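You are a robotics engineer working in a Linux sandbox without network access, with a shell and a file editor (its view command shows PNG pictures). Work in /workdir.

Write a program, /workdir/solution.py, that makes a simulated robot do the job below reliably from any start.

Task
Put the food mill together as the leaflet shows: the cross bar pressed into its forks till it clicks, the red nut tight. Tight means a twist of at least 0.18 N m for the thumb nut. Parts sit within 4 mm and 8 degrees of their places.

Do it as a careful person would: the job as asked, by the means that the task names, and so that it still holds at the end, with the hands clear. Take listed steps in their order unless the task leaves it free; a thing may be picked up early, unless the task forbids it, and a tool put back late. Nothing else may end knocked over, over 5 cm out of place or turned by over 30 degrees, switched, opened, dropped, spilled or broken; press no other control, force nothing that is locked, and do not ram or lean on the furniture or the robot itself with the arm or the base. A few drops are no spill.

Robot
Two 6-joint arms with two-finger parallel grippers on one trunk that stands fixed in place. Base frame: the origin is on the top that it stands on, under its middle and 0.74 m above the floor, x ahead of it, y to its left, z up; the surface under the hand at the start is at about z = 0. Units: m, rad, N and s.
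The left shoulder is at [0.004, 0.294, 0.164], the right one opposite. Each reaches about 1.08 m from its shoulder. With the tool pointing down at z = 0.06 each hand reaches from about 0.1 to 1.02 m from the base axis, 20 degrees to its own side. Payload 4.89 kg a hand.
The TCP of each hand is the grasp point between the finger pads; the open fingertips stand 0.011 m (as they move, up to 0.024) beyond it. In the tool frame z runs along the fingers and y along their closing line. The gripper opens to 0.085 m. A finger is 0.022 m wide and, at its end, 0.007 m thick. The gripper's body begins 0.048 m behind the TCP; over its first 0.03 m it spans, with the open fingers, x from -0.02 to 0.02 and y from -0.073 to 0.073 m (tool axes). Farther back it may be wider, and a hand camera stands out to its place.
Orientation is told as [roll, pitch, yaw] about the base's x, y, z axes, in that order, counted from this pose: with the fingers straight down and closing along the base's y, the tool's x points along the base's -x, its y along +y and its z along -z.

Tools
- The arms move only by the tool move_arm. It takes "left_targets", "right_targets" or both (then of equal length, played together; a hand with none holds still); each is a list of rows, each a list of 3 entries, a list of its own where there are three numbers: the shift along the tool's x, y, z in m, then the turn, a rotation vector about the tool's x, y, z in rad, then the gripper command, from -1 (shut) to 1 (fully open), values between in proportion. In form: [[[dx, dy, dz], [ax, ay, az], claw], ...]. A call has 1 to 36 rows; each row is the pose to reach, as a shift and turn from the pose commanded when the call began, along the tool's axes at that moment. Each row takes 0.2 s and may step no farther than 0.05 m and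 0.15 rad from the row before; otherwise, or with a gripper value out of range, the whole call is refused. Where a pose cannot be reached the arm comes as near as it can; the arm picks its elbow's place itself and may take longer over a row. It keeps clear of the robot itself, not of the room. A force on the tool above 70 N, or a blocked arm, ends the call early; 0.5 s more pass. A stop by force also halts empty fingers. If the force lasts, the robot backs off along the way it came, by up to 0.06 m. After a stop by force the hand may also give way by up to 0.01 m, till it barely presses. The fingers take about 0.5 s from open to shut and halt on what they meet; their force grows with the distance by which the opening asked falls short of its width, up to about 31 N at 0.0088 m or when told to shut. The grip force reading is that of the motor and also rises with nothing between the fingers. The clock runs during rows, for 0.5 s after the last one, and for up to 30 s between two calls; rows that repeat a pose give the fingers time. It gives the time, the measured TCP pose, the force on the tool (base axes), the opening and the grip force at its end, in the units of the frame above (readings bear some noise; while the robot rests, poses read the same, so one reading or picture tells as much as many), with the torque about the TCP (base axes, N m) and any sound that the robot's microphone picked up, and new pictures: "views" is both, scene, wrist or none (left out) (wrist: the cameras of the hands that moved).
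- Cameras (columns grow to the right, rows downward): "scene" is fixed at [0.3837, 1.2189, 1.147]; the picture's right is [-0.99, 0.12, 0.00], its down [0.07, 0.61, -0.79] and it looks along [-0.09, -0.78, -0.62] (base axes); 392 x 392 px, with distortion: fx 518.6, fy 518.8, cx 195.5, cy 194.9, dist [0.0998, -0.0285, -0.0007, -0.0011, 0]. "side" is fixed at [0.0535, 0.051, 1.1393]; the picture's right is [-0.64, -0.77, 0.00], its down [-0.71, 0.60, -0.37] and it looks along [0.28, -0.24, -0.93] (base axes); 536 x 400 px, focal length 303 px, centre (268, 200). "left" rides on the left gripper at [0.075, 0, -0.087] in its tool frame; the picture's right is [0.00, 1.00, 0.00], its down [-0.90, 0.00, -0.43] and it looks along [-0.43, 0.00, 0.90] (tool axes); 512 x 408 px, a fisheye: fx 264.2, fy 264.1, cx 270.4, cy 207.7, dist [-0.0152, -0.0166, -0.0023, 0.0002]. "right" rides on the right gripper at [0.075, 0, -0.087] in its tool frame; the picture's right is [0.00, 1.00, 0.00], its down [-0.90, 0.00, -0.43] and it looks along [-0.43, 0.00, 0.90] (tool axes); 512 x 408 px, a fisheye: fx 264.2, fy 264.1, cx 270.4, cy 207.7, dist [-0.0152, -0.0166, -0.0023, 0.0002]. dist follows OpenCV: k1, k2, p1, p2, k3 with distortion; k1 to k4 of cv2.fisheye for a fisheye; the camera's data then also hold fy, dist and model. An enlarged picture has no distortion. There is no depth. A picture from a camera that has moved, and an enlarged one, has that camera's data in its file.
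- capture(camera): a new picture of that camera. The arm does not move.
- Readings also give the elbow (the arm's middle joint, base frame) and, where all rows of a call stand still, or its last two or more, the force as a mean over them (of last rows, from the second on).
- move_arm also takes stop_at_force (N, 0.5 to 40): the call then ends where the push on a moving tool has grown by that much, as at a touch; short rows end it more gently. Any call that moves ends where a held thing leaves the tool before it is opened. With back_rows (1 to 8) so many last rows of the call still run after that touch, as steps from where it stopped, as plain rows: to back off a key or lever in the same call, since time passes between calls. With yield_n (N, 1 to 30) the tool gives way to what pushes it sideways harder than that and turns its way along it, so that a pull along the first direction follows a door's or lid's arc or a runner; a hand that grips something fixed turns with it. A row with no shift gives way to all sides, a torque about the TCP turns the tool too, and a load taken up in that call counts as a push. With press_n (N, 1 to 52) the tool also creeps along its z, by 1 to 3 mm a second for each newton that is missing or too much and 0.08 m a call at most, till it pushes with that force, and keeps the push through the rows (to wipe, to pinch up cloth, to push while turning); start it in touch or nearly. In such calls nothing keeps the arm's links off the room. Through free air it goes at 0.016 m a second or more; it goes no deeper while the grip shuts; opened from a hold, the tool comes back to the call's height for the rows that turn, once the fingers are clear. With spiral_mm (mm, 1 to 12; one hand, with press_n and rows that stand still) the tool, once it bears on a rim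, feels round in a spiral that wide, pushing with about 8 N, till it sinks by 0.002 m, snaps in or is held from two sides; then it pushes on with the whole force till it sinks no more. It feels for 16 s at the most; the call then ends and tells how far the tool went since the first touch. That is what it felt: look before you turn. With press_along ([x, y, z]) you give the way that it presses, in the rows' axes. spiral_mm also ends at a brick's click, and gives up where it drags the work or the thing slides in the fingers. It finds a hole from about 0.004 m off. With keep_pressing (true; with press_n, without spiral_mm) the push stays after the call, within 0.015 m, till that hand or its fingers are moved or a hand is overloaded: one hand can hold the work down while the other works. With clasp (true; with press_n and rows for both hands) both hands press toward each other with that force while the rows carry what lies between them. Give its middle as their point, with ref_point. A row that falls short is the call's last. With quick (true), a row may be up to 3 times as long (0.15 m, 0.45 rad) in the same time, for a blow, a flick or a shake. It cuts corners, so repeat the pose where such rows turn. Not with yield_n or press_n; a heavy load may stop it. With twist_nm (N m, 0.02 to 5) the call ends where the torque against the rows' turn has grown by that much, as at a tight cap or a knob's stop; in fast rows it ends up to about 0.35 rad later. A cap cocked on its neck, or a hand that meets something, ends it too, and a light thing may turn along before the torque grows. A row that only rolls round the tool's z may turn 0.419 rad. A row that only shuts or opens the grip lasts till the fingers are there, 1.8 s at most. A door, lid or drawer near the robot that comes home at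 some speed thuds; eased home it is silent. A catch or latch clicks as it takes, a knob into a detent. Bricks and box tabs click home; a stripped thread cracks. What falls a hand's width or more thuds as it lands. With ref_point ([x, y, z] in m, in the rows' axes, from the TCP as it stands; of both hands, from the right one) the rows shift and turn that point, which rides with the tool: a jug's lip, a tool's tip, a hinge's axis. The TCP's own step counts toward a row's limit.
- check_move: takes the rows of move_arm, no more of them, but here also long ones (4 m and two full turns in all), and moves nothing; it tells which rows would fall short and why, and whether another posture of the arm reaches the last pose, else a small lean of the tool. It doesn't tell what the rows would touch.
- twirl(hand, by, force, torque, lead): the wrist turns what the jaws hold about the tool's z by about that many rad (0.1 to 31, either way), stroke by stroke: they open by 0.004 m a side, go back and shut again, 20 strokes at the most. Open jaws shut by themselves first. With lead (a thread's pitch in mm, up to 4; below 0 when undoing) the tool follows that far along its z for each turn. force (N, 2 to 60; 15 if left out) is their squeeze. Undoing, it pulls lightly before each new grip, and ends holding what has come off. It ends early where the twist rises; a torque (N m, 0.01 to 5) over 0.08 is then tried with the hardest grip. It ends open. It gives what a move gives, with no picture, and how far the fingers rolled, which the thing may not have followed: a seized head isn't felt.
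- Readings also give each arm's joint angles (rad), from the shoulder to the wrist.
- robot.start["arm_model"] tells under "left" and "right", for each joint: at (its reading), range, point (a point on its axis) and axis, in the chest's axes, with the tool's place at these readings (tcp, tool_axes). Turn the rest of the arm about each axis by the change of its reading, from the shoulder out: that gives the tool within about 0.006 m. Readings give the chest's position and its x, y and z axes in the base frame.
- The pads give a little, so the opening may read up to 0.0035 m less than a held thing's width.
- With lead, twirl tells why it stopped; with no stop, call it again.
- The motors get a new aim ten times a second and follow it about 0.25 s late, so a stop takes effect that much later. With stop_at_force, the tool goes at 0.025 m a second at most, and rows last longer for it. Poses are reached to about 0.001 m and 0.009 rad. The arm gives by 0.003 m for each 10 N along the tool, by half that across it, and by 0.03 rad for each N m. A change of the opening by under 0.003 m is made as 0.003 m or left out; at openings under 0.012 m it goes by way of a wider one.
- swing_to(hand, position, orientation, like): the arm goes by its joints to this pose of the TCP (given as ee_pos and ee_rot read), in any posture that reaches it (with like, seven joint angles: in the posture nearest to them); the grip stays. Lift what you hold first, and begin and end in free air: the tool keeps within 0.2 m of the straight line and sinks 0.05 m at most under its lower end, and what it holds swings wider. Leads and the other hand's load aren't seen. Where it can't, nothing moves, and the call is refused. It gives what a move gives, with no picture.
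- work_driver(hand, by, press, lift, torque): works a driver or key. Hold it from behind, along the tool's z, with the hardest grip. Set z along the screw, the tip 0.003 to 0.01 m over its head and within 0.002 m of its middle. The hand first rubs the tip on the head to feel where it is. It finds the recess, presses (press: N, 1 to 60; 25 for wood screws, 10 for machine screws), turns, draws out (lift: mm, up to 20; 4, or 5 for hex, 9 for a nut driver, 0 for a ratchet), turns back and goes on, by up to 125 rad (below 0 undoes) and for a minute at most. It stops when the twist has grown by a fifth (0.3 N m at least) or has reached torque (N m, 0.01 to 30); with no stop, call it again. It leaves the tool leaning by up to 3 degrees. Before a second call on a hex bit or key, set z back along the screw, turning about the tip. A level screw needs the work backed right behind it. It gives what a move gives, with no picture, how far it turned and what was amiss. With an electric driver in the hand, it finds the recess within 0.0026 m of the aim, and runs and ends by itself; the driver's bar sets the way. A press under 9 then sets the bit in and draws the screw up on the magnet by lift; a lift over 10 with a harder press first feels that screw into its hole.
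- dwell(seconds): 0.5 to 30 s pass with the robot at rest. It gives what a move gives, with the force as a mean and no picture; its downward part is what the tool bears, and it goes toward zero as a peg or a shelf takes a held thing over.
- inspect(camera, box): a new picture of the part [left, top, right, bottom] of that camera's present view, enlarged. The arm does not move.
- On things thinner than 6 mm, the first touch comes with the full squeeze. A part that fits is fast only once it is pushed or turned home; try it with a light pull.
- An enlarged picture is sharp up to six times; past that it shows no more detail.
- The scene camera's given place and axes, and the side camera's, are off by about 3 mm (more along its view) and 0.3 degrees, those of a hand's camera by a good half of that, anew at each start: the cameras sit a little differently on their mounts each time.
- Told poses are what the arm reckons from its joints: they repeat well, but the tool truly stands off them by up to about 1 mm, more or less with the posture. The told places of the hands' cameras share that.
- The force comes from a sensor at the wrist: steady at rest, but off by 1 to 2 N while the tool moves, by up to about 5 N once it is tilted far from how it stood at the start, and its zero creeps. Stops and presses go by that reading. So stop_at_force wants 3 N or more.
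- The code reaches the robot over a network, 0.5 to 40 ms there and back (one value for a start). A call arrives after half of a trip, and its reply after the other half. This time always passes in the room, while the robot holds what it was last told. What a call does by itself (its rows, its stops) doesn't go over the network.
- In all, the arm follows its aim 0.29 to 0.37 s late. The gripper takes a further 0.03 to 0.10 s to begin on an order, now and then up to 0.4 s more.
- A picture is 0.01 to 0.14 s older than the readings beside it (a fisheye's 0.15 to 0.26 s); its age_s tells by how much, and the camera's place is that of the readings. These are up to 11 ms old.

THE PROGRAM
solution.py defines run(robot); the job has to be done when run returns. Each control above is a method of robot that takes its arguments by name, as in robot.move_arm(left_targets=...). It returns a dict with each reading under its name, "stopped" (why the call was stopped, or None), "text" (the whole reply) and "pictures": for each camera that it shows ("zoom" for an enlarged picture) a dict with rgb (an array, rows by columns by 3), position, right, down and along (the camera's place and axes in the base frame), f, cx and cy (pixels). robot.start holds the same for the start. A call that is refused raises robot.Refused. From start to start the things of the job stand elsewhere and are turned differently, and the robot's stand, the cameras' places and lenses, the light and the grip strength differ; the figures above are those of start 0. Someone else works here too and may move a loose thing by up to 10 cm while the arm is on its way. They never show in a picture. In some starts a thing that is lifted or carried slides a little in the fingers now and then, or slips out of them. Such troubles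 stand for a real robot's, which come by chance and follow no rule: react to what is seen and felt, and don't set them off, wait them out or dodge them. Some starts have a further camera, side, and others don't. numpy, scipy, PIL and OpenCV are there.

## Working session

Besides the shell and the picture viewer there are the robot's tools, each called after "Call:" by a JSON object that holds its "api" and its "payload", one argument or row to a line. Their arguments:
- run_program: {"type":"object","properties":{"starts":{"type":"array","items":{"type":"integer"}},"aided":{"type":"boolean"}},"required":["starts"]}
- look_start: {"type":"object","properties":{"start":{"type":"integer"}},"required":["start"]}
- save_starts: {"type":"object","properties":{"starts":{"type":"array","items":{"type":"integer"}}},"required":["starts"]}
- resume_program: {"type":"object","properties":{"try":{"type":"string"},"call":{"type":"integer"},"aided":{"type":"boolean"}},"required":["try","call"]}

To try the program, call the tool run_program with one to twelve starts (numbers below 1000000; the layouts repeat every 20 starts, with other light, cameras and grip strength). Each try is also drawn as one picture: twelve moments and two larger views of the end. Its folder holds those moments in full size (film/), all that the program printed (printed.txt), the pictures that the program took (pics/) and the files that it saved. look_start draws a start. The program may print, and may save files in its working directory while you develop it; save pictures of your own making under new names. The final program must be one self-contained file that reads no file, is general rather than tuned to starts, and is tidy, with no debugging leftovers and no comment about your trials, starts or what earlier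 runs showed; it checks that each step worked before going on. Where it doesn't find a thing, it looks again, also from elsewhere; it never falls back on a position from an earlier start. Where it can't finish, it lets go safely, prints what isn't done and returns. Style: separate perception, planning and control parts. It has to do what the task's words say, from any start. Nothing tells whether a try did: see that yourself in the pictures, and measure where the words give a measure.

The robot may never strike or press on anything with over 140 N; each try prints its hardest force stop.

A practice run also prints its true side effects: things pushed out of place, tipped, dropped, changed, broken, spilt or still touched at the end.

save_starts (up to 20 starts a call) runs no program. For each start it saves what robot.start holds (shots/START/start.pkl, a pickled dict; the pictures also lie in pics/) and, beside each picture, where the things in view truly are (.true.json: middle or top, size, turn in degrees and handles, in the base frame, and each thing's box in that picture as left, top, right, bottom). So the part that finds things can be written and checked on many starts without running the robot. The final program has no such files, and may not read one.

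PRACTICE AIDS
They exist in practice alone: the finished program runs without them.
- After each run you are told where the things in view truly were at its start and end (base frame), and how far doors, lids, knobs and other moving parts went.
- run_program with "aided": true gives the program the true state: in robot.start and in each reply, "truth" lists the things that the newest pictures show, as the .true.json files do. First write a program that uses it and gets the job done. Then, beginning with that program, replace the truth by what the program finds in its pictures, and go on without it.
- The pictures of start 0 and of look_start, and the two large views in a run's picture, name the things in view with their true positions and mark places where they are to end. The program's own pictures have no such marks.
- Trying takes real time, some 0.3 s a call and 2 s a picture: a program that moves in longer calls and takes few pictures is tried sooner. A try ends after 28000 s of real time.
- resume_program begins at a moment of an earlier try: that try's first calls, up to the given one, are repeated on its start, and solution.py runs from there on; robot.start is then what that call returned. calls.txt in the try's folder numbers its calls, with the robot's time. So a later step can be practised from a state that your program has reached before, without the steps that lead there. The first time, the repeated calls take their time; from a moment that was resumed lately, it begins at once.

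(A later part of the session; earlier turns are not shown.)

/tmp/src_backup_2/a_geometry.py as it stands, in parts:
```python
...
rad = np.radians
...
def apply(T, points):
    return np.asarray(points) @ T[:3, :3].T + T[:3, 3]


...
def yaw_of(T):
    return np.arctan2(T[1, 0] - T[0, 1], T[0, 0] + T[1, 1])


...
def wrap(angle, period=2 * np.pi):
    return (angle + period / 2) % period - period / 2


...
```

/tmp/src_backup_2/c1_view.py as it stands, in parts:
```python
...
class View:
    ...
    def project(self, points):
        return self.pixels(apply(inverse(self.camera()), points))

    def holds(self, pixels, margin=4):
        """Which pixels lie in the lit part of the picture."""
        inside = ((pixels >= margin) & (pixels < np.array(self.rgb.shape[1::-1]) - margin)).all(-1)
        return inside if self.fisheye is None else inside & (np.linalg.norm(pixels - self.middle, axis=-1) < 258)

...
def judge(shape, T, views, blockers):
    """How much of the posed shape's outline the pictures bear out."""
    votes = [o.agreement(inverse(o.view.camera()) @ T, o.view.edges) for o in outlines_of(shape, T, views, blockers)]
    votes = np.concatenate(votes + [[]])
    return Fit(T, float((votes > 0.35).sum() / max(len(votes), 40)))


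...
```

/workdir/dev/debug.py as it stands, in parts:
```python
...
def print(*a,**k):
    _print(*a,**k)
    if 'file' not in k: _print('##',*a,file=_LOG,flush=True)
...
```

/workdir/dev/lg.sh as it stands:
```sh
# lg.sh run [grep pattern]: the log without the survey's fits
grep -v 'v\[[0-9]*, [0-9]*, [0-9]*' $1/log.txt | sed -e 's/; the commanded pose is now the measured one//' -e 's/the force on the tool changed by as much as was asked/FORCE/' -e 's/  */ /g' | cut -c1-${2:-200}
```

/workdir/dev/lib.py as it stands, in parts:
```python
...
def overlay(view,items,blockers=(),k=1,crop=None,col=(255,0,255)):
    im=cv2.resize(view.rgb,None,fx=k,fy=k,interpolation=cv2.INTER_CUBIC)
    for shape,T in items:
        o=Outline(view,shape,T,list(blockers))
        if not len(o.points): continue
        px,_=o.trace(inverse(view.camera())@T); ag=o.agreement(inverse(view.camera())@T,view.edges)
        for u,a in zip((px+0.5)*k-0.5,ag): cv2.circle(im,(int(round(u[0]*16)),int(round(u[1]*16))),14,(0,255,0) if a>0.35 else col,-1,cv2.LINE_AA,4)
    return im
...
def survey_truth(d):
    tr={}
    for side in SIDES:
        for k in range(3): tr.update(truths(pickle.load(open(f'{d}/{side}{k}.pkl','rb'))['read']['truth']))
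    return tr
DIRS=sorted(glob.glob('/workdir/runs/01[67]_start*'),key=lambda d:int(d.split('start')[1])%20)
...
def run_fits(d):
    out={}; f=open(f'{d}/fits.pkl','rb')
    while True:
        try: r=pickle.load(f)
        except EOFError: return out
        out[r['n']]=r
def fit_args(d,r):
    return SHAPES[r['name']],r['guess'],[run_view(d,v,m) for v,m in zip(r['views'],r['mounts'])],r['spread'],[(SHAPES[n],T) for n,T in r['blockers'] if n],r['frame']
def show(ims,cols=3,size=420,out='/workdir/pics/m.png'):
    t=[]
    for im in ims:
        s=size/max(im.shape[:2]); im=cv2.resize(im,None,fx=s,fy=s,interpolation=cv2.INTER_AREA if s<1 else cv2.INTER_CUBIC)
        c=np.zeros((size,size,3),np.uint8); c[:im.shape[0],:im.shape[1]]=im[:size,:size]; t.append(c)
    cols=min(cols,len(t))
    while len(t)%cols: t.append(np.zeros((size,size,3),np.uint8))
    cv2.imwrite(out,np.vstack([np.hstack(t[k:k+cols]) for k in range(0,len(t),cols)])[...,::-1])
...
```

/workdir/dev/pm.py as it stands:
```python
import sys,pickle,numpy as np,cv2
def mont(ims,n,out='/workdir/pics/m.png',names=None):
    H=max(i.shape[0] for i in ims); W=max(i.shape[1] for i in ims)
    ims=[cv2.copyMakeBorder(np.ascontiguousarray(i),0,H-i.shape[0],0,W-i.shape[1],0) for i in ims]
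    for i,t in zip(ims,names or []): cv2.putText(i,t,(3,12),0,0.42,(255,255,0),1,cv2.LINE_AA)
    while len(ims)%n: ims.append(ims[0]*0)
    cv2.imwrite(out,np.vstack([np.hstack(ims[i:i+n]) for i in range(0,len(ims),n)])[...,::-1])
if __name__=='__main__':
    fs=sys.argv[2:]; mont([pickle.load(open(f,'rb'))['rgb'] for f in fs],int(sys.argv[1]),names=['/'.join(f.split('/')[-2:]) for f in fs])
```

```bash
cd /workdir; sh dev/lg.sh runs/030_start70 170 | grep -n -B25 -A25 "Trying again" | head -120; cat dev/sf.py dev/rf.py dev/lib.py
```

```text
59-c58 t176 move l n21 {'stop_at_force': 4} p=[434.3 -49.1 81.5] F=[ 0. -0.9 0.9] open=9.5 
60-c59 t178 move l n3 p=[434.3 -49.1 81.5] F=[-0.3 -0.3 0. ] open=23.9 
61-c60 t180 move l n5 p=[445.2 -37.3 159.7] F=[-0.3 -0.6 -1.1] open=23.9 
62-> sits disc left
63- fit73 bowl v[18] sup 0.86 p=[431.4 -51.1 -0.3] r=[ 0. 0. 137.9] | d p=[-0.1 0.4 0. ] r=[-0. 0. -0.]
64- fit74 disc v[18, 19] sup 0.87 p=[431.4 -51.6 44. ] r=[ -0. -0. -27.] | d p=[ 0.2 -0.8 -0. ] r=[-0. -0. 0.]
65- fit75 disc v[18, 19] sup 0.91 p=[430.9 -51.5 45.9] r=[ 0.2 1. -27. ] | d p=[-0.2 -0.9 1.9] r=[ 0. 1. -0.]
66-## Done: fit the disc.
67- state2 after c62
68-> mount paddle
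69- plan paddle right fit rest [ 0. -0.1] tilt 0 grip [ 0. 0. 80.] 0.6s
70-c63 t185 move l n15 p=[489.4 285. 350.6] F=[ 0. -0.3 -0.6] open=23.9 
71-> grasp paddle right
72-c64 t187 move r n3 p=[ 488.1 -286. 350. ] F=[-0.3 0.4 -0.3] open=25.8 
73-c65 t190 move r n14 p=[ 452.8 -520.5 159.5] F=[-0.1 0.2 0.1] open=25.8 
74- fit76 paddle v[20, 21] sup 0.16 p=[ 455.3 -518. 0.2] r=[ 0.1 0. 71.5] | d p=[ 3.2 -2.3 0.2] r=[ 0.1 -0. -0.6]
75- fit77 paddle v[20, 21] sup 0.31 p=[ 449.5 -520. 0.1] r=[ 7.8 -5.6 82.2] | d p=[-0.5 2.6 0.4] r=[ 2.8 -8.4 10.3]
76- fit78 paddle v[20] sup 0.85 p=[ 402.7 -482. -0.1] r=[-0. 0.1 73.3] | d p=[ 2.8 -3.8 -0.1] r=[0. 0.1 1.3]
77- fit79 paddle v[20] sup 0.85 p=[ 402.6 -482.2 -0.4] r=[-0.5 0.6 73.4] | d p=[ 2.6 -3.7 -0.4] r=[-0.1 0.7 1.4]
78- fit80 paddle v[20] sup 0.20 p=[ 421.7 -495.1 0.1] r=[-0. -0. 31.6] | d p=[-6.4 3.6 0.1] r=[-0. -0. 1.6]
79- fit81 paddle v[20] sup 0.29 p=[ 419.6 -491.4 -3.1] r=[-3.8 -1.8 32.4] | d p=[-6.3 7.8 -3.1] r=[-4.1 -0.7 2.5]
80- fit82 paddle v[20] sup 0.20 p=[ 413. -519.3 0.2] r=[ -0. 0. 172.7] | d p=[ 3.6 -3.3 0.2] r=[ 0. 0. -1.3]
81- fit83 paddle v[20] sup 0.26 p=[ 416.3 -530.7 -7.6] r=[ 11.5 -16.7 178.3] | d p=[-0.9 7.8 -7.6] r=[-10.3 -7.9 5.4]
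82- fit84 paddle v[20, 21] sup 0.85 p=[ 402.3 -481.1 -0.3] r=[ 0.1 0.2 73.2] | d p=[ 0.7 0.7 -0.3] r=[ 0.2 0.1 -0.1]
83- fit85 paddle v[20, 21] sup 0.86 p=[ 402.2 -481.2 -0.3] r=[-0.2 0.4 73.3] | d p=[ 0.6 0.7 -0.2] r=[ 0.1 0.4 -0. ]
84:## Trying again: the paddle has moved.
85- state3 after c67
86-> mount paddle
87- plan paddle right fit rest [ 0. -0.1] tilt 0 grip [ 0. 0. 80.] 0.7s
88-> grasp paddle right
89-c68 t195 move r n6 p=[ 403.3 -480.9 160.1] F=[0. 0.1 0.7] open=25.8 
90- fit86 paddle v[22, 23] sup 0.84 p=[ 402.3 -480.8 -1.2] r=[-0. 0.1 73. ] | d p=[ 0.2 0.1 -1.2] r=[ 0. 0.1 -0.2]
91- fit87 paddle v[22, 23] sup 0.84 p=[ 402.3 -480.9 -1.7] r=[-0.4 0.7 73.1] | d p=[ 0.1 0.1 -1.4] r=[-0.1 0.6 -0.1]
92-c71 t197 move r n3 p=[ 402.4 -480.6 160.1] F=[ 0.1 -0.1 0.6] open=25.8 
93-c72 t201 move r n9 {'stop_at_force': 5} p=[ 402.5 -480.5 113.1] F=[-0.3 0. -0.2] open=25.8 
94- fit88 paddle v[24, 25] sup 0.85 p=[ 402.3 -480.7 -1.2] r=[ 0. 0.1 73. ] | d p=[ 0.1 0. -1.2] r=[0. 0. 0.]
95- fit89 paddle v[24, 25] sup 0.86 p=[ 402.3 -480.9 -1.9] r=[-0.4 0.7 73.1] | d p=[-0.1 0. -0.6] r=[0. 0.7 0. ]
96-c75 t203 move r n3 p=[ 402.4 -480.5 113.1] F=[-0.4 0.2 0.1] open=25.8 
97-c76 t206 move r n9 {'stop_at_force': 5} p=[ 402. -481.1 79.8] F=[-0.1 -0.1 0.3] open=25.8 
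98-c77 t208 move r n3 p=[ 402. -481.1 79.8] F=[-0.3 -0.3 0.4] open=12.5 
99-c78 t209 move r n3 p=[ 402.1 -481.3 103.9] F=[-0.1 0.3 -2. ] open=12.5 
100-> insert
101-> aim
102-c79 t211 move r n21 p=[ 463.5 -403.1 148.2] F=[-0.1 -0.5 0.1] open=0.0 stopped in row 6 (right hand): the held thing left the tool
103:## Trying again: something slipped out of the right hand.
104-> recover paddle
105-> free_hands
106-> survey bowl paddle
107-c80 t215 move r n14 p=[ 488.1 -285.9 350.5] F=[-0.1 0. -0.6] open=0.0 
108-c81 t217 move l n3 p=[489.5 285. 350.6] F=[ 0.2 -0.3 -0.5] open=85.1 
109-c82 t220 move l n11 p=[280.1 120.5 399.5] F=[ 0.4 -0.5 -0.6] open=85.1 
110-c84 t224 move l n17 p=[360. 359.7 421.1] F=[-0.3 -1.1 -0.8] open=85.1 
111-c86 t228 move l n17 p=[329.6 339.8 419.9] F=[ 0.3 -0.1 -0.3] open=85.1 
112-c88 t231 move l n8 p=[488.4 285.5 349.9] F=[-0.2 0.2 0. ] open=85.1 
113-c89 t233 move r n3 p=[ 488.1 -286. 350.3] F=[-0.1 -0.3 -0.7] open=85.1 
114-c90 t236 move r n11 p=[ 280.2 -119.7 401. ] F=[0.1 0.4 0.1] open=85.1 
115-c92 t240 move r n17 p=[ 361. -359.3 419.3] F=[-0.5 0.4 -0.1] open=85.1 
116-c94 t244 move r n17 p=[ 329.9 -340.6 419.7] F=[0.2 0.6 0.1] open=85.1 
117- state4 after c95
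118-> mount paddle
119- plan paddle right fit rest [ 0. -0.1] tilt 0 grip [ 0. 0. 80.] 0.3s
120-> grasp paddle right
121-c96 t267 move r n3 p=[ 329.9 -340.6 419.7] F=[-0.1 0.8 0.2] open=25.5 
122-c97 t271 move r n18 p=[ 423.9 -490.2 160.3] F=[-0.3 0. 0. ] open=25.5 
123- fit114 paddle v[32, 33] sup 0.88 p=[ 426. -490.9 -1.1] r=[-0.1 0.1 67.6] | d p=[-0.1 -2.7 -1.1] r=[-0. 0.1 0.2]
124- fit115 paddle v[32, 33] sup 0.88 p=[ 426. -491. -1.6] r=[-0.6 0.4 67.6] | d p=[-0.2 -2.7 -1. ] r=[-0.3 0.6 0.2]
125- fit116 nut v[32] sup 0.85 p=[ 385.1 -336.2 -0.2] r=[-0. 0. 0.6] | d p=[ 2.3 -0.9 -0.2] r=[-0. 0. 0.3]
126-c100 t274 move r n3 p=[ 425.6 -491. 160.5] F=[-0.4 0.4 -0.2] open=25.5 
127-c101 t277 move r n8 {'stop_at_force': 5} p=[ 426.6 -490.8 113.5] F=[-0.6 0. 0.2] open=25.5 
128- fit117 paddle v[34, 35] sup 0.89 p=[ 426.1 -490.8 -0.6] r=[-0.1 0.1 67.5] | d p=[ 0.1 0. -0.6] r=[-0. 0.2 -0. ]
129- fit118 paddle v[34, 35] sup 0.87 p=[ 426. -490.9 -1.5] r=[-0.7 0.5 67.7] | d p=[ 0. -0. -0.5] r=[-0.3 0.6 0.1]
130- fit119 nut v[34] sup 0.83 p=[ 385. -335.7 -0.3] r=[-0. 0. 0.4] | d p=[ 2.2 -0.4 -0.3] r=[-0. 0. 0.1]
131-c104 t279 move r n3 p=[ 426.3 -490.3 113.5] F=[-0.6 0.1 0.2] open=25.5 
132-c105 t282 move r n8 {'stop_at_force': 5} p=[ 426.3 -490.2 79.3] F=[-0.3 -0.1 0.1] open=25.5 
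133-c106 t284 move r n3 p=[ 426.2 -490.2 79.4] F=[-0.3 -0.2 0.3] open=12.5 
134-c107 t285 move r n3 p=[ 426. -490.2 104.4] F=[-0.2 0.2 -0.9] open=12.2 
135-> insert
136-> aim
137-c108 t290 move r n20 p=[469.9 -39.2 229.9] F=[ 0.1 -0.2 -0.9] open=8.0 
138- fit120 paddle v[36, 37] sup 0.20 p=[471. -39.8 149.9] r=[-0.8 0.3 78. ] | d p=[-0. -0.8 -0. ] r=[-0.2 0.6 0.3]
139- fit121 paddle v[36, 37] sup 0.31 p=[470.8 -40.8 143.2] r=[ 2.5 -1.6 78.9] | d p=[4.8 0.4 6.8] r=[ 0.4 -3. -0.7]
140:## Trying again: the paddle isn't in the fingers as it was.
141-> recover paddle
142-> free_hands
143-> set_down
144-c112 t302 move r n19 p=[220.1 49.5 114.9] F=[-0.1 0.3 -1. ] open=8.0 
145- fit122 paddle v[39, 40] sup 0.16 p=[219.3 48.9 34.9] r=[0.4 0.4 0.3] | d p=[ 0.7 -0.7 0. ] r=[-0.2 -0.1 0. ]
146- fit123 paddle v[39, 40] sup 0.26 p=[218.1 48.8 30.6] r=[ 2.1 -3.8 0.4] | d p=[6.9 0.3 4.5] r=[ 0.3 -4.6 -0.1]
147-c115 t304 move r n10 {'stop_at_force': 4} p=[220.5 49.8 114.1] F=[0.4 0.3 0.8] open=8.0 stopped in row 1 (right hand): FORCE; the commanded pose now lies on the row's lin
148-c116 t306 move r n3 p=[220.4 49.8 114.1] F=[-0.3 0.1 0. ] open=26.2 
149-c117 t308 move r n5 p=[219.7 49.1 194.1] F=[ 0. 0.1 -0.6] open=26.2 
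150-> survey bowl paddle
151-c118 t312 move r n17 p=[ 486.8 -286.5 351. ] F=[-0.4 0.5 -0.5] open=26.2 
152-c119 t315 move l n11 p=[280.3 120.5 399.6] F=[ 0.7 -0.2 -0.3] open=85.1 
153-c121 t319 move l n17 p=[361.1 359.2 420. ] F=[ 0.1 -0.7 -0.6] open=85.1 
154-c123 t323 move l n17 p=[329.9 340.3 419.6] F=[ 0.3 0. -0.3] open=85.1 
155-c125 t326 move l n8 p=[488.4 286.2 350.4] F=[-0.5 0.4 -0.4] open=85.1 
156-c126 t327 move r n3 p=[ 486.8 -286.3 350.9] F=[ 0.1 0.6 -0.4] open=84.7 
157-c127 t330 move r n11 p=[ 281.6 -119.4 401.5] F=[0.6 0.5 0.1] open=84.7 
158-c129 t334 move r n17 p=[ 359.1 -360.2 420. ] F=[-0.2 0.8 -0.4] open=84.7 
159-c131 t339 move r n17 p=[ 330.4 -339.6 419.6] F=[0.1 0.4 0.1] open=84.7 
160- state5 after c132
161-> mount paddle
162- plan paddle right fit rest [ 0. -0.1] tilt 0 grip [ 0. 0. 80.] 0.3s
163-> grasp paddle right
164-c133 t363 move r n3 p=[ 330.5 -339.6 419.6] F=[0. 0.3 0.2] open=25.8 
165-c134 t368 move r n20 p=[218.2 48.2 157.7] F=[0.2 0.2 0. ] open=25.8 
# sf.py run:fit[:viewindex] ... | run:vN
exec(open('/workdir/dev/lib.py').read())
ims=[]
for a in sys.argv[1:]:
    p=a.split(':'); d=glob.glob(f'/workdir/runs/*{p[0]}')[-1] if not os.path.isdir(p[0]) else p[0]
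    d=sorted(glob.glob(f'/workdir/runs/*{p[0]}'))[-1]
    if p[1][0]=='v': im=run_view(d,int(p[1][1:])).rgb.copy()
    else:
        r=run_fits(d)[int(p[1])]; s,g,vs,sp,bl,fr=fit_args(d,r); v=vs[int(p[2]) if len(p)>2 else -1]
        im=overlay(v,[(s,r['pose'])],bl)
    cv2.putText(im,a,(3,14),0,0.5,(255,255,0),1); ims.append(im)
show(ims,3 if len(ims)!=4 else 2)
# refit recorded fits with the present models: rf.py run:fit ...
exec(open('/workdir/dev/lib.py').read())
ims=[]
for a in sys.argv[1:]:
    p=a.split(':'); d=sorted(glob.glob(f'/workdir/runs/*{p[0]}'))[-1]
    r=run_fits(d)[int(p[1])]; s,g,vs,sp,bl,fr=fit_args(d,r)
    if len(p)>2: sp=np.array(sp)+np.r_[np.zeros(5),float(p[2])]
    f=fit(s,g,vs,sp,bl,fr); F=g if fr is None else fr
    print(a,'was %.2f'%r['support'],pr(r['pose']),'now %.2f'%f.support,pr(f.pose),'d',pr(inverse(F)@f.pose@inverse(g)@F))
    ims.append(overlay(vs[-1],[(s,f.pose)],bl))
show(ims)
import glob,pickle,sys,time,os
sys.path.insert(0,'/workdir/dev')
for f in sorted(glob.glob('/workdir/src/[a-f]*.py')): exec(compile(open(f).read(),f,'exec'))
from pm import mont
np.set_printoptions(precision=4,suppress=True,linewidth=200)
R0=np.diag([-1.,1,-1])
def oldview(f,side='left',opening=None,mount=None,wide=None):
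    p=pickle.load(open(f,'rb'))
    if 'tcp' not in p and os.path.exists(f.rsplit('_z',1)[0]+'.pkl'): q=pickle.load(open(f.rsplit('_z',1)[0]+'.pkl','rb'))
    else: q=p
    if 'tcp' in q:
        H=pose(q['tcp']); H[:3,:3]=q['R']
    else:
        # from the camera
        C=np.eye(4); C[:3,:3]=np.c_[q['right'],q['down'],q['along']]; C[:3,3]=q['position']
        L=np.eye(4); L[:3,:3]=np.c_[Y,np.cross(CAMERA_AXIS,Y),CAMERA_AXIS]; L[:3,3]=CAMERA_PLACE
        H=C@inverse(L); u,_,v=np.linalg.svd(H[:3,:3]); H[:3,:3]=u@v
    v=View(p,H,opening if opening is not None else p.get('opening',0.085),np.eye(4) if mount is None else mount,[]); v.src=p; v.name=f
    return v
NAMES={'food mill bowl':'bowl','sieve disc':'disc','paddle':'paddle','mill crank':'crank','cross bar':'bar','thumb nut':'nut','leaflet':'leaflet'}
def truths(lst):
    out={}
    for t in lst:
        n=NAMES.get(t['name'],'stand' if 'stand' in t['name'] else None)
        if n is None: continue
        T=pose([*t['centre'][:2],t['foot_top_z'][0]],Z*rad(t['yaw']))
        if n=='bowl': T=T@pose(-0.045*Y)
        if n=='crank': T=T@pose(-0.036*Y)
        out[n]=T
    return out
def overlay(view,items,blockers=(),k=1,crop=None,col=(255,0,255)):
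    im=cv2.resize(view.rgb,None,fx=k,fy=k,interpolation=cv2.INTER_CUBIC)
    for shape,T in items:
        o=Outline(view,shape,T,list(blockers))
        if not len(o.points): continue
        px,_=o.trace(inverse(view.camera())@T); ag=o.agreement(inverse(view.camera())@T,view.edges)
        for u,a in zip((px+0.5)*k-0.5,ag): cv2.circle(im,(int(round(u[0]*16)),int(round(u[1]*16))),14,(0,255,0) if a>0.35 else col,-1,cv2.LINE_AA,4)
    return im
def pr(T): return 'p=%s r=%s'%(np.round(T[:3,3]*1e3,1),np.round(np.degrees(rotvec_of(T)),1))
def tool_of(read,side):
    T=pose(read[side+'_ee_pos']); T[:3,:3]=Rotation.from_euler('xyz',read[side+'_ee_rot']).as_matrix()@R0; return T
def survey_views(d):
    out=[]
    for side in SIDES:
        for k in range(3):
            v=oldview(f'{d}/{side}{k}.pkl'); other='right' if side=='left' else 'left'; s=SIDES[other]
            q=solve_joints(side,v.hand,0.3)
            H=pose((0.33,0.34*s,0.42)); H[:3,:3]=Rotation.from_euler('y',rad(10) if other=='left' else 0).as_matrix()@R0
            q2=solve_joints(other,H,0.3)
            links=[(a[0],b[0],r) for a,b,r in skeleton(side,q)[1][:6]+skeleton(other,q2)[1]]+MAST
            v.links=links; v.side=side; out.append(v)
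    return out
def survey_truth(d):
    tr={}
    for side in SIDES:
        for k in range(3): tr.update(truths(pickle.load(open(f'{d}/{side}{k}.pkl','rb'))['read']['truth']))
    return tr
DIRS=sorted(glob.glob('/workdir/runs/01[67]_start*'),key=lambda d:int(d.split('start')[1])%20)
def run_view(d,vid,mount=None):
    p=pickle.load(open(f'{d}/v{vid:03d}.pkl','rb')); v=View.__new__(View)
    v.rgb=cv2.imdecode(p['png'],1)
    for k in('focal','middle','fisheye','told','hand','mount','links'): setattr(v,k,p[k])
    if mount is not None: v.mount=mount
    v.opening=p['opening']; v.fingers=hand_shape(round(p['opening']*1000)); return v
def run_fits(d):
    out={}; f=open(f'{d}/fits.pkl','rb')
    while True:
        try: r=pickle.load(f)
        except EOFError: return out
        out[r['n']]=r
def fit_args(d,r):
    return SHAPES[r['name']],r['guess'],[run_view(d,v,m) for v,m in zip(r['views'],r['mounts'])],r['spread'],[(SHAPES[n],T) for n,T in r['blockers'] if n],r['frame']
def show(ims,cols=3,size=420,out='/workdir/pics/m.png'):
    t=[]
    for im in ims:
        s=size/max(im.shape[:2]); im=cv2.resize(im,None,fx=s,fy=s,interpolation=cv2.INTER_AREA if s<1 else cv2.INTER_CUBIC)
        c=np.zeros((size,size,3),np.uint8); c[:im.shape[0],:im.shape[1]]=im[:size,:size]; t.append(c)
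    cols=min(cols,len(t))
    while len(t)%cols: t.append(np.zeros((size,size,3),np.uint8))
    cv2.imwrite(out,np.vstack([np.hstack(t[k:k+cols]) for k in range(0,len(t),cols)])[...,::-1])
def first_scene(d):
    n=len(next(iter(run_fits(d).values()))['views'])
    vs=[run_view(d,k) for k in range(n)]
    s=Scene(); miss=s.find_all(list(PATTERNS),vs); return s,vs,miss
```

```bash
cd /workdir; export OMP_NUM_THREADS=1; python dev/sf.py 030_start70:121:0 030_start70:121:1 030_start70:123:0 030_start71:v31 030_start71:v29 030_start71:v33; sh dev/lg.sh runs/030_start70 170 | sed -n 160,215p; cat runs/030_start70/printed.txt | tail -20
```

```text
 state5 after c132
> mount paddle
 plan paddle right fit rest [ 0. -0.1] tilt 0 grip [ 0. 0. 80.] 0.3s
> grasp paddle right
c133 t363 move r n3 p=[ 330.5 -339.6 419.6] F=[0. 0.3 0.2] open=25.8 
c134 t368 move r n20 p=[218.2 48.2 157.7] F=[0.2 0.2 0. ] open=25.8 
 fit150 paddle v[47, 48] sup 0.87 p=[218.8 49.8 -1.3] r=[-0.1 0. 30.5] | d p=[ 1.8 0.1 -1.3] r=[-0.1 0. -0.9]
 fit151 paddle v[47, 48] sup 0.87 p=[218.8 49.7 -2. ] r=[-0.3 0.6 30.5] | d p=[1.7 0. 0.3] r=[-0.1 0.6 -0.9]
c137 t370 move r n3 p=[218.9 50.3 157.7] F=[ 0.2 -0.3 0. ] open=25.8 
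c138 t374 move r n8 {'stop_at_force': 5} p=[218.5 50.2 114.1] F=[0. 0. 0.2] open=25.8 
 fit152 paddle v[49, 50] sup 0.82 p=[218.8 49.8 -1.3] r=[-0.1 -0. 30.5] | d p=[-0. 0.1 -1.3] r=[-0.1 0. 0.1]
 fit153 paddle v[49, 50] sup 0.83 p=[218.7 49.7 -2. ] r=[-0.3 0.7 30.6] | d p=[-0.1 0.1 -0.6] r=[-0. 0.7 0.2]
c141 t376 move r n3 p=[219.2 49.4 114.4] F=[ 0. -0.2 0. ] open=25.8 
c142 t379 move r n8 {'stop_at_force': 5} p=[218.3 50.4 77.9] F=[0.2 0. 0.1] open=25.8 
c143 t380 move r n3 p=[218.2 50.3 78. ] F=[-0.1 -0.3 0.6] open=12.5 
c144 t382 move r n3 p=[218.4 49.9 103.2] F=[ 0.1 -0.1 -1.6] open=12.5 
> insert
> aim
c145 t386 move r n14 p=[427.4 -70.7 230.1] F=[-0.5 0.4 -0.8] open=12.5 
 fit154 paddle v[51, 52] sup 0.84 p=[427.1 -70.1 150.1] r=[ -0.2 1. -11.8] | d p=[-0.7 0.9 0. ] r=[0.2 1. 0.2]
 fit155 paddle v[51, 52] sup 0.84 p=[427. -70.1 150.2] r=[ -0.2 1.6 -11.6] | d p=[-1.2 1. -0.1] r=[0.2 1.5 0. ]
 fit156 bowl v[51] sup 0.84 p=[432.2 -51. -0.6] r=[ 0.1 0. 137.8] | d p=[-0.5 -1.2 0.2] r=[ 0. -0. -0.2]
 fit157 disc v[51, 53] sup 0.80 p=[432.6 -51.2 43.8] r=[ -0. 0.1 -27.1] | d p=[0.2 0.4 0. ] r=[-0. 0. 0.]
c149 t389 move r n3 p=[431.1 -51.6 215.1] F=[-0.1 -0.5 -1.5] open=12.5 
c150 t395 move r n20 {'stop_at_force': 4} p=[432. -51.9 125.9] F=[ 0. 0.3 -0.8] open=12.5 
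c151 t397 move r n3 p=[432. -51.9 126. ] F=[ 0. -0.2 0.2] open=26.2 
c152 t398 move r n5 p=[430.7 -51.9 206. ] F=[-0.1 0.1 -0.8] open=26.2 
> sits paddle right
 fit158 bowl v[54] sup 0.85 p=[432.7 -51.3 -0.3] r=[ 0.1 0. 137.7] | d p=[-0.6 -0.1 0.3] r=[-0. 0. -0.2]
 fit159 paddle v[54, 55] sup 0.78 p=[432.6 -51.8 47. ] r=[ -0.1 0.2 -12.4] | d p=[ 0.1 -0.6 -0. ] r=[-0.1 0.2 -0.5]
 fit160 paddle v[54, 55] sup 0.78 p=[432.7 -51.9 45.4] r=[ -0.1 0.4 -11.7] | d p=[ 0.2 -0.7 -1.6] r=[-0.2 0.4 0.1]
## Done: fit the paddle.
 state6 after c154
> mount bar
 plan bar right fit rest [ 0. -0.1] tilt 0 grip [ 0. 0. 26.4] 0.1s
> grasp bar right
c155 t401 move r n3 p=[430.7 -51.8 205.9] F=[ 0.1 0.2 -0.9] open=34.6 
c156 t406 move r n22 p=[346. 115. 179.8] F=[ 0.4 -0.3 -0.3] open=34.6 
c157 t410 move r n13 p=[259.6 199.2 104.9] F=[ 0. -0.3 -0.3] open=34.6 
 fit161 bar v[56, 57] sup 0.99 p=[261. 199. -0.] r=[ -0. -0. 176.4] | d p=[-1.4 -0.7 -0. ] r=[-0. 0. -0.1]
c160 t412 move r n3 p=[261.1 198.9 104.7] F=[ 0.2 -0.1 0.4] open=34.6 
c161 t415 move r n9 {'stop_at_force': 5} p=[260.9 198.8 61.3] F=[-0.2 0. 0.3] open=34.6 
 fit162 bar v[58, 59] sup 0.99 p=[261.1 199.1 -0. ] r=[ -0.1 -0. 176.4] | d p=[-0. -0. -0.] r=[-0. 0. 0.]
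c164 t417 move r n3 p=[261. 198.8 61.4] F=[-0.5 0.2 0.4] open=34.6 
c165 t420 move r n9 {'stop_at_force': 5} p=[261.6 199.3 26.7] F=[ 0.2 -0.3 0.1] open=34.6 
c166 t422 move r n3 p=[261.6 199.3 26.8] F=[ 0.1 -0.2 0.2] open=20.1 
c167 t423 move r n3 p=[261.5 199.4 51.8] F=[ 0. 0. -1.1] open=20.1 
> insert
> aim
c168 t427 move r n15 p=[458.2 -22.1 205.7] F=[-0.5 0.6 -0.8] open=20.1 
 fit163 bar v[60, 61] sup 0.92 p=[457.6 -21.5 179.2] r=[ -0.3 0.1 137.5] | d p=[-0.9 0. 0.1] r=[-0. 0.2 0. ]
 fit164 bar v[60, 61] sup 0.93 p=[457.3 -21.3 178.7] r=[ -0.2 0.2 137.5] | d p=[-1.2 0. 0.6] r=[-0.1 0.1 0. ]
 fit165 bowl v[60] sup 0.83 p=[431.6 -51. -0.1] r=[ 0.1 0. 138.9] | d p=[1. 0.5 0.2] r=[0. 0. 1.2]
 fit166 paddle v[60, 62] sup 0.78 p=[432.5 -52.2 47.1] r=[ -0.2 -0.4 -11.8] | d p=[ 1.1 -0.5 -0. ] r=[ 0. -0.6 -0.7]
c172 t430 move r n4 p=[432.3 -51.8 190.7] F=[ 0. 0.3 -0.6] open=20.1 
c173 t436 move r n26 {'stop_at_force': 4} p=[432.7 -51.7 144.9] F=[0.4 0.2 0.3] open=20.1 stopped in row 26 (right hand): FORCE; the commanded pose now lies on the row's 
Done: find the parts.
Done: fit the disc.
Trying again: the paddle has moved.
Trying again: something slipped out of the right hand.
Trying again: the paddle isn't in the fingers as it was.
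Done: fit the paddle.
Done: fit the bar.
Done: click the bar home.
Done: fit the crank.
Done: fit the nut.
Done: tighten the nut.
```

View /workdir/pics/m.png

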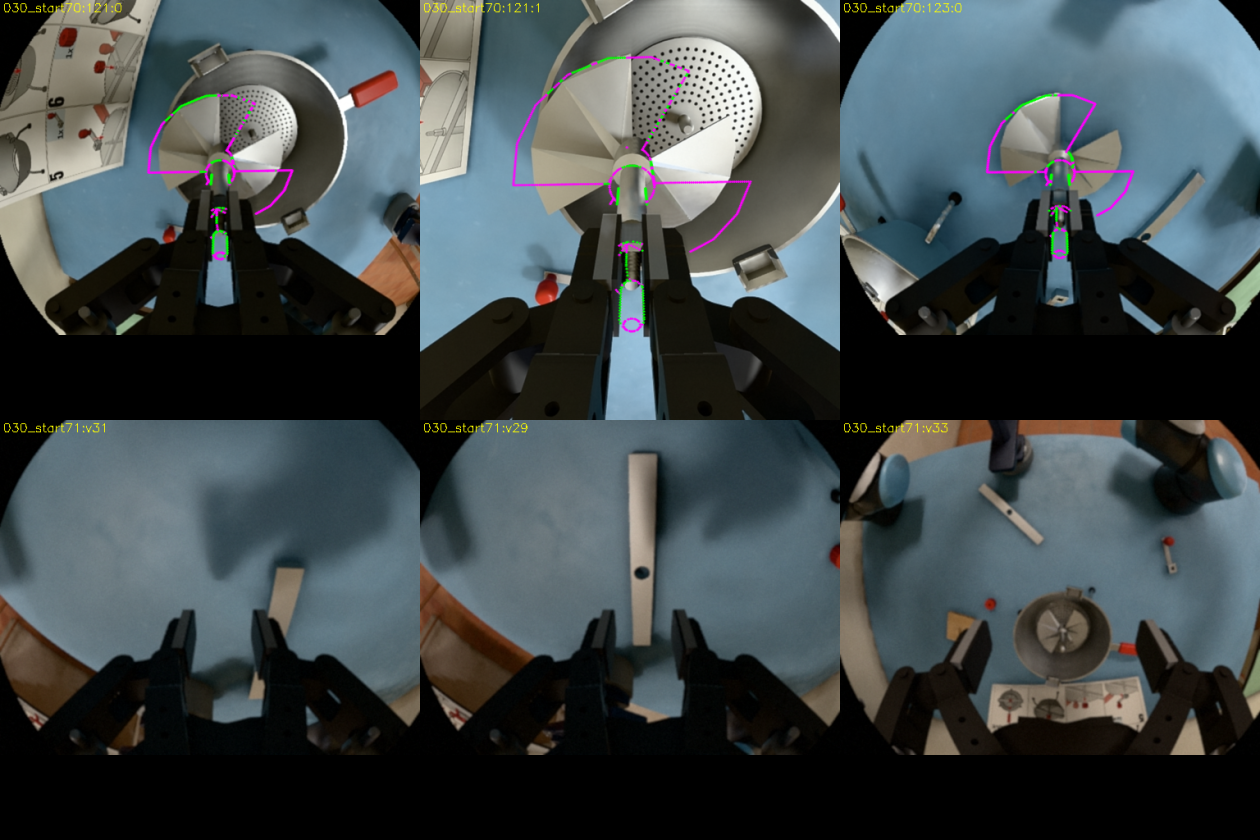

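```bash
cd /workdir; export OMP_NUM_THREADS=1; for d in runs/029_* runs/030_*; do echo $d $(grep -A3 "fit.* bar v.*| d" $d/log.txt | grep -A1 " bar v" | grep " bowl " | sed -e 's/ bowl.*sup//' -e 's/p=.*| d//' -e 's/  */ /g' | tr '\n' ';' | cut -c1-260); done; python - <<'E'
exec(open('/workdir/dev/lib.py').read())
d='runs/030_start70'; r=run_fits(d)[165]; s,g,vs,sp,bl,fr=fit_args(d,r)
ims=[overlay(vs[0],[(s,r['pose'])],bl,k=2),overlay(vs[0],[(s,g)],bl,k=2)]
print(judge(s,g,vs,bl).support, r['support'])
show(ims,2,900)
E
```

```text
runs/029_start67 fit84 0.76 p=[-0.1 -0.3 -0. ] r=[-0. -0. -0.2];
runs/029_start75 fit95 0.78 p=[-0.4 0.1 0. ] r=[-0. 0. -0.1];
runs/030_start60 fit96 0.87 p=[-0.6 0.2 -0. ] r=[-0. 0. 0.1];
runs/030_start61 fit135 0.84 p=[-0. -0.3 0.2] r=[ 0. -0. 0.9];
runs/030_start62 fit94 0.78 p=[-0.4 -0.2 0.1] r=[-0. 0. -0.2];
runs/030_start63 fit137 0.84 p=[ 1.4 1.5 -0.4] r=[ 0. 0. -0.5]; fit148 0.83 p=[ 0.7 0.8 -0.1] r=[-0. 0. -0.5]; fit172 0.87 p=[ 0.5 0.2 -0.7] r=[ 0. -0. -0.1]; fit176 0.85 p=[ 0.4 -0.1 -0.9] r=[ 0. -0. -0.]; fit198 0.81 p=[ 0.2 -1. -0.2] r=[-0. 0. 1.4];
runs/030_start64 fit104 0.77 p=[ 0.4 -0.8 -0.1] r=[0. 0. 0.6];
runs/030_start65 fit102 0.73 p=[ 0.2 0.2 -0. ] r=[-0. -0. 0.5];
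runs/030_start66 fit92 0.83 p=[ 1.1 -0.7 -0.4] r=[-0. 0. 0.8];
runs/030_start68 fit94 0.81 p=[ 0.9 -0.2 0. ] r=[-0. 0. -0.3];
runs/030_start69 fit94 0.82 p=[-0.2 0.2 -0.1] r=[ 0. -0. 1.1];
runs/030_start70 fit165 0.83 p=[1. 0.5 0.2] r=[0. 0. 1.2];
runs/030_start71 fit117 0.81 p=[-0.6 0.6 -0.1] r=[-0. 0. -0.9];
runs/030_start72 fit86 0.85 p=[-0.9 0.3 -0.1] r=[ 0. -0. -1.];
0.8121019108280255 0.834920634920635
```

View /workdir/pics/m.png

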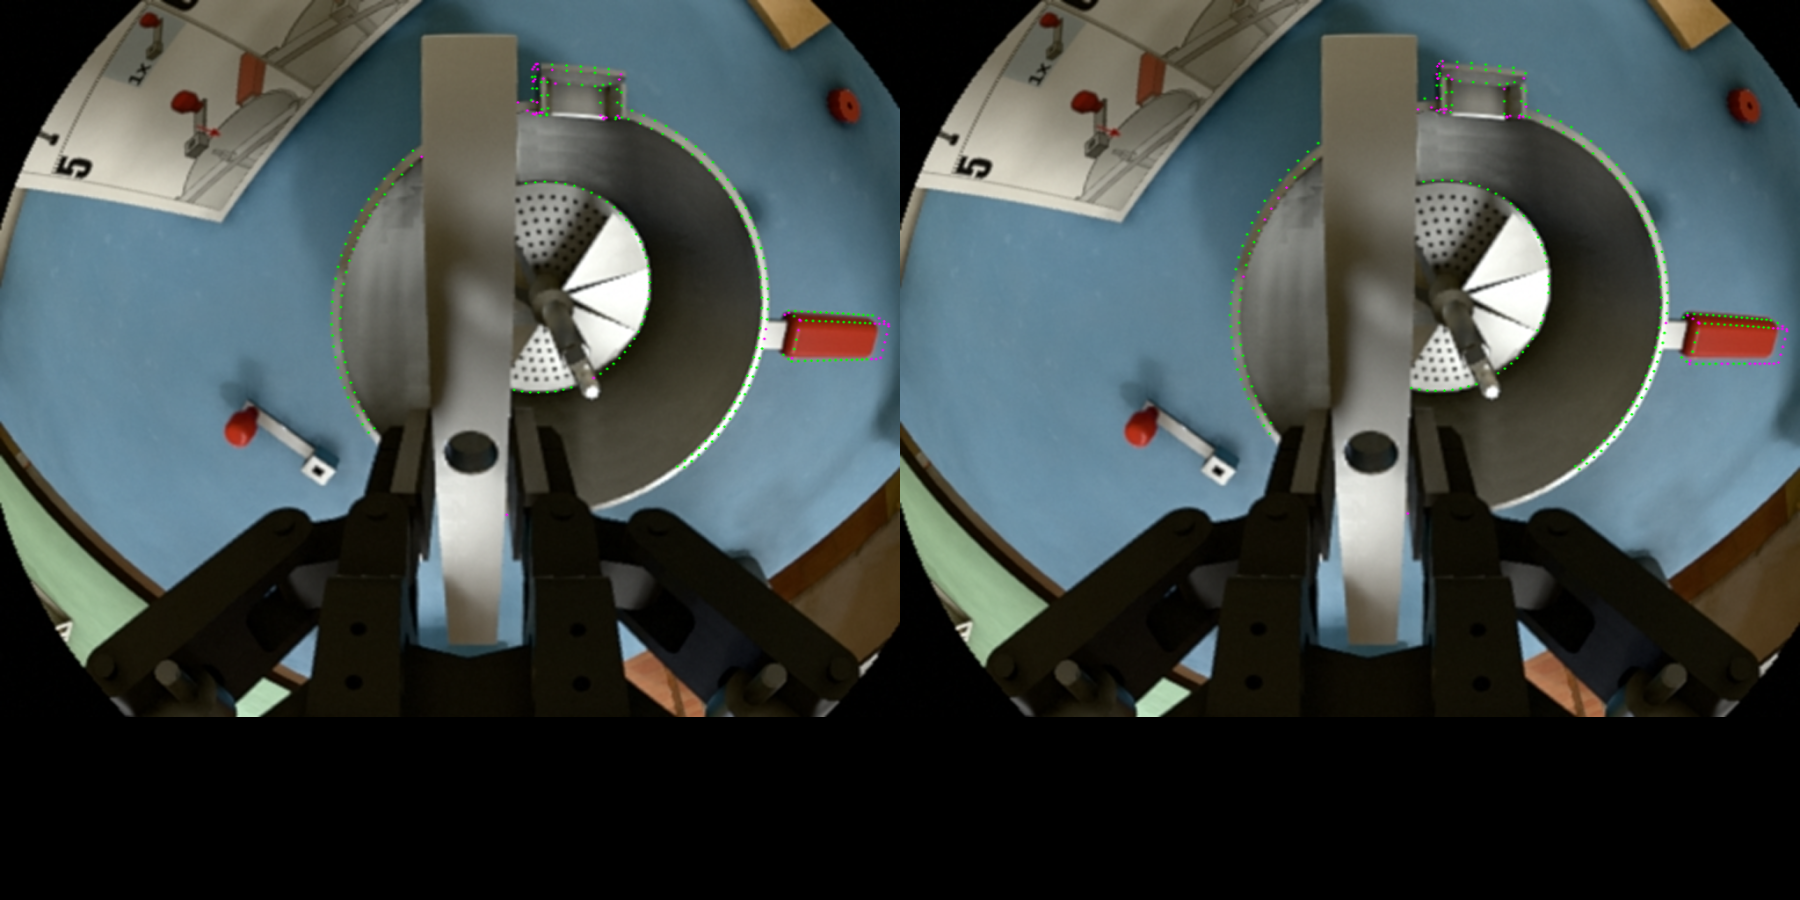

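```bash
cd /workdir; ls runs/030_start70 | grep -v '^v[0-9]' | head -30; ls shots | head -30; cat runs/030_start70/calls.txt | head -5; cat dev/t16.py
```

```text
calls.txt
film
film.png
fits.pkl
log.txt
pics
printed.txt
solution.py
state.pkl
state1.pkl
state2.pkl
state3.pkl
state4.pkl
state5.pkl
state6.pkl
state7.pkl
state8.pkl
0
1
10
11
12
13
14
15
16
17
18
19
2
3
4
5
6
7
8
9
1 1.3 s move_arm
2 4.3 s move_arm
3 6.0 s move_arm
4 9.5 s move_arm
5 11.8 s move_arm
# the finder on all first surveys of the whole tries, against the truth of the same layout
exec(open('/workdir/dev/lib.py').read())
TR={int(d.split('start')[1])%20:survey_truth(d) for d in DIRS}
for d in sys.argv[1:]:
    n=len(next(iter(run_fits(d).values()))['views'])
    vs=[run_view(d,k) for k in range(n)]
    for v in vs: v.links=list(v.links)+FLANGES
    t=time.time(); s=Scene(); miss=s.find_all(list(PATTERNS),vs); tr=TR[int(d.split('start')[1])%20]
    print(d[-7:],'%.0fs'%(time.time()-t),'miss',miss,{n:int(distance(T,tr[n])*1e3) for n,T in s.things.items() if n in tr and distance(T,tr[n])>0.008})
```

```bash
cd /workdir; export OMP_NUM_THREADS=1; cat > dev/t18.py <<'E'
# bowl fits against the truth of the layout
exec(open('/workdir/dev/lib.py').read())
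TR={int(d.split('start')[1])%20:survey_truth(d) for d in DIRS}
for d in sys.argv[1:]:
    tr=TR[int(d.split('start')[1])%20]['bowl']; out=[]
    for r in run_fits(d).values():
        if r['name']=='bowl' and r['support']>0.55 and len(r['views'])==1:
            out.append('%.1f'%np.degrees(wrap(yaw_of(r['pose'])-yaw_of(tr)))+('*' if any(n=='bar' and T[2,3]>0.15 for n,T in r['blockers']) else ''))
    cal=[np.degrees(wrap(rad(float(l.split('r=[')[-1].split(']')[0].split()[-1]))-yaw_of(tr))) for l in open(d+'/log.txt') if l.startswith('  mount')]
    print(d[-7:],np.round(cal,1),' '.join(out))
E
python dev/t18.py runs/029_* runs/030_*
```

```text
start67 [ 0.  -0.3] -0.2 -0.4 -0.4 -0.5 -0.7* -0.4 -0.3 -0.3 -0.1 -0.0 1.2 1.1 0.5 1.3
start75 [-0.2 -0.5] -0.4 -0.5 -0.4 -0.7 -0.8* -0.7 -0.4 -0.5 -0.5 -0.2 -0.1 -0.0 -0.3 -0.3
start60 [ 0.  -0.5] -0.4 -0.4 -0.1 -0.5 -0.4* -1.0 -0.5 -0.5 -0.5 -0.4 -0.4 -0.2 -0.3 -0.3
start61 [-0.5 -0.3] -0.4 -0.2 -0.7 -0.7 0.2* 0.2 -0.2 -0.1 -0.3 -0.0 -0.4 -0.4 0.0 0.2
start62 [0.5 0.4] 0.3 0.2 0.4 0.3 0.0* -0.0 0.3 0.3 0.2 1.0 0.1 1.0 1.5 1.6
start63 [-0.4 -0.2] -0.2 -0.2 0.6 0.6 -0.5* -0.4* -0.4 -0.1 -0.0 -0.0 -0.3 -0.4 -0.3 1.2* 0.2 -0.0 0.0 0.1 0.1 0.1 -0.1 0.0 0.1 -0.3 -0.1 0.1 0.8
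start64 [0.2 0.4] 0.6 0.7 -0.3 -0.3 0.3* 0.3 0.4 0.3 0.5 0.7 0.5 0.5 0.4 -0.5
start65 [-0.3 -0.2] -0.4 -0.8 -1.4 -1.2 -0.6* -0.4 -0.3 -0.3 -1.5 -1.7 -0.5 -0.7 -0.4 -0.5
start66 [0.2 0.1] 0.2 0.2 0.0 -0.1 0.8* 0.7 0.3 0.3 0.3 0.5 -1.0 -0.6 0.3 0.3
start68 [-0.3 -0.4] -0.2 -0.0 -0.4 -0.3 -0.6* -2.4 -2.1 -2.2 -2.1 -2.4 -2.7 -3.4 -2.9 -3.1
start69 [-0.4] -0.5 -0.4 -0.4 -0.6 0.5* 0.0 -0.2 -0.1 0.2 0.2 -0.4 -0.7 0.5 -0.4
start70 [0. 0.] -0.1 -0.1 -0.2 -0.3 0.9* 0.1 -0.1 -0.1 -0.2 -0.3 -0.4 -0.6 -0.2 -0.2
start71 [0.4 0.4] 0.3 0.3 0.4 0.7 0.2* 0.1 0.4 0.6 0.5 0.3 0.6 0.2 0.5 0.5
start72 [0.4] 0.6 0.4 0.2 0.5 -0.5* 1.1 2.2 2.1 2.4 2.0 2.5 2.1 1.5 1.5 1.5 1.6 1.5 1.6 1.5 1.9 0.9 0.7 -1.3 -7.6 -7.9 -7.7 -9.1 -7.4
```

```bash
cd /workdir; export OMP_NUM_THREADS=1; python - <<'E'
exec(open('/workdir/dev/lib.py').read())
ims=[]
for d in ['runs/030_start70','runs/030_start69','runs/030_start65']:
    F=[r for r in run_fits(d).values() if r['name']=='bowl' and r['support']>0.55 and len(r['views'])==1]
    T=F[0]['pose']
    for r in F[:8]:
        s,g,vs,sp,bl,fr=fit_args(d,r); v=vs[0]
        c=v.project(apply(T,(0,0.16,0.11)))
        if not v.holds(c,30): continue
        im=overlay(v,[(s,T)],bl,k=4); x,y=(c*4).astype(int); im=np.pad(im,((200,200),(200,200),(0,0)))[y:y+400,x:x+400]
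        ims.append(im)
show(ims[:15],5,360)
E
```

```text
(no output)
```

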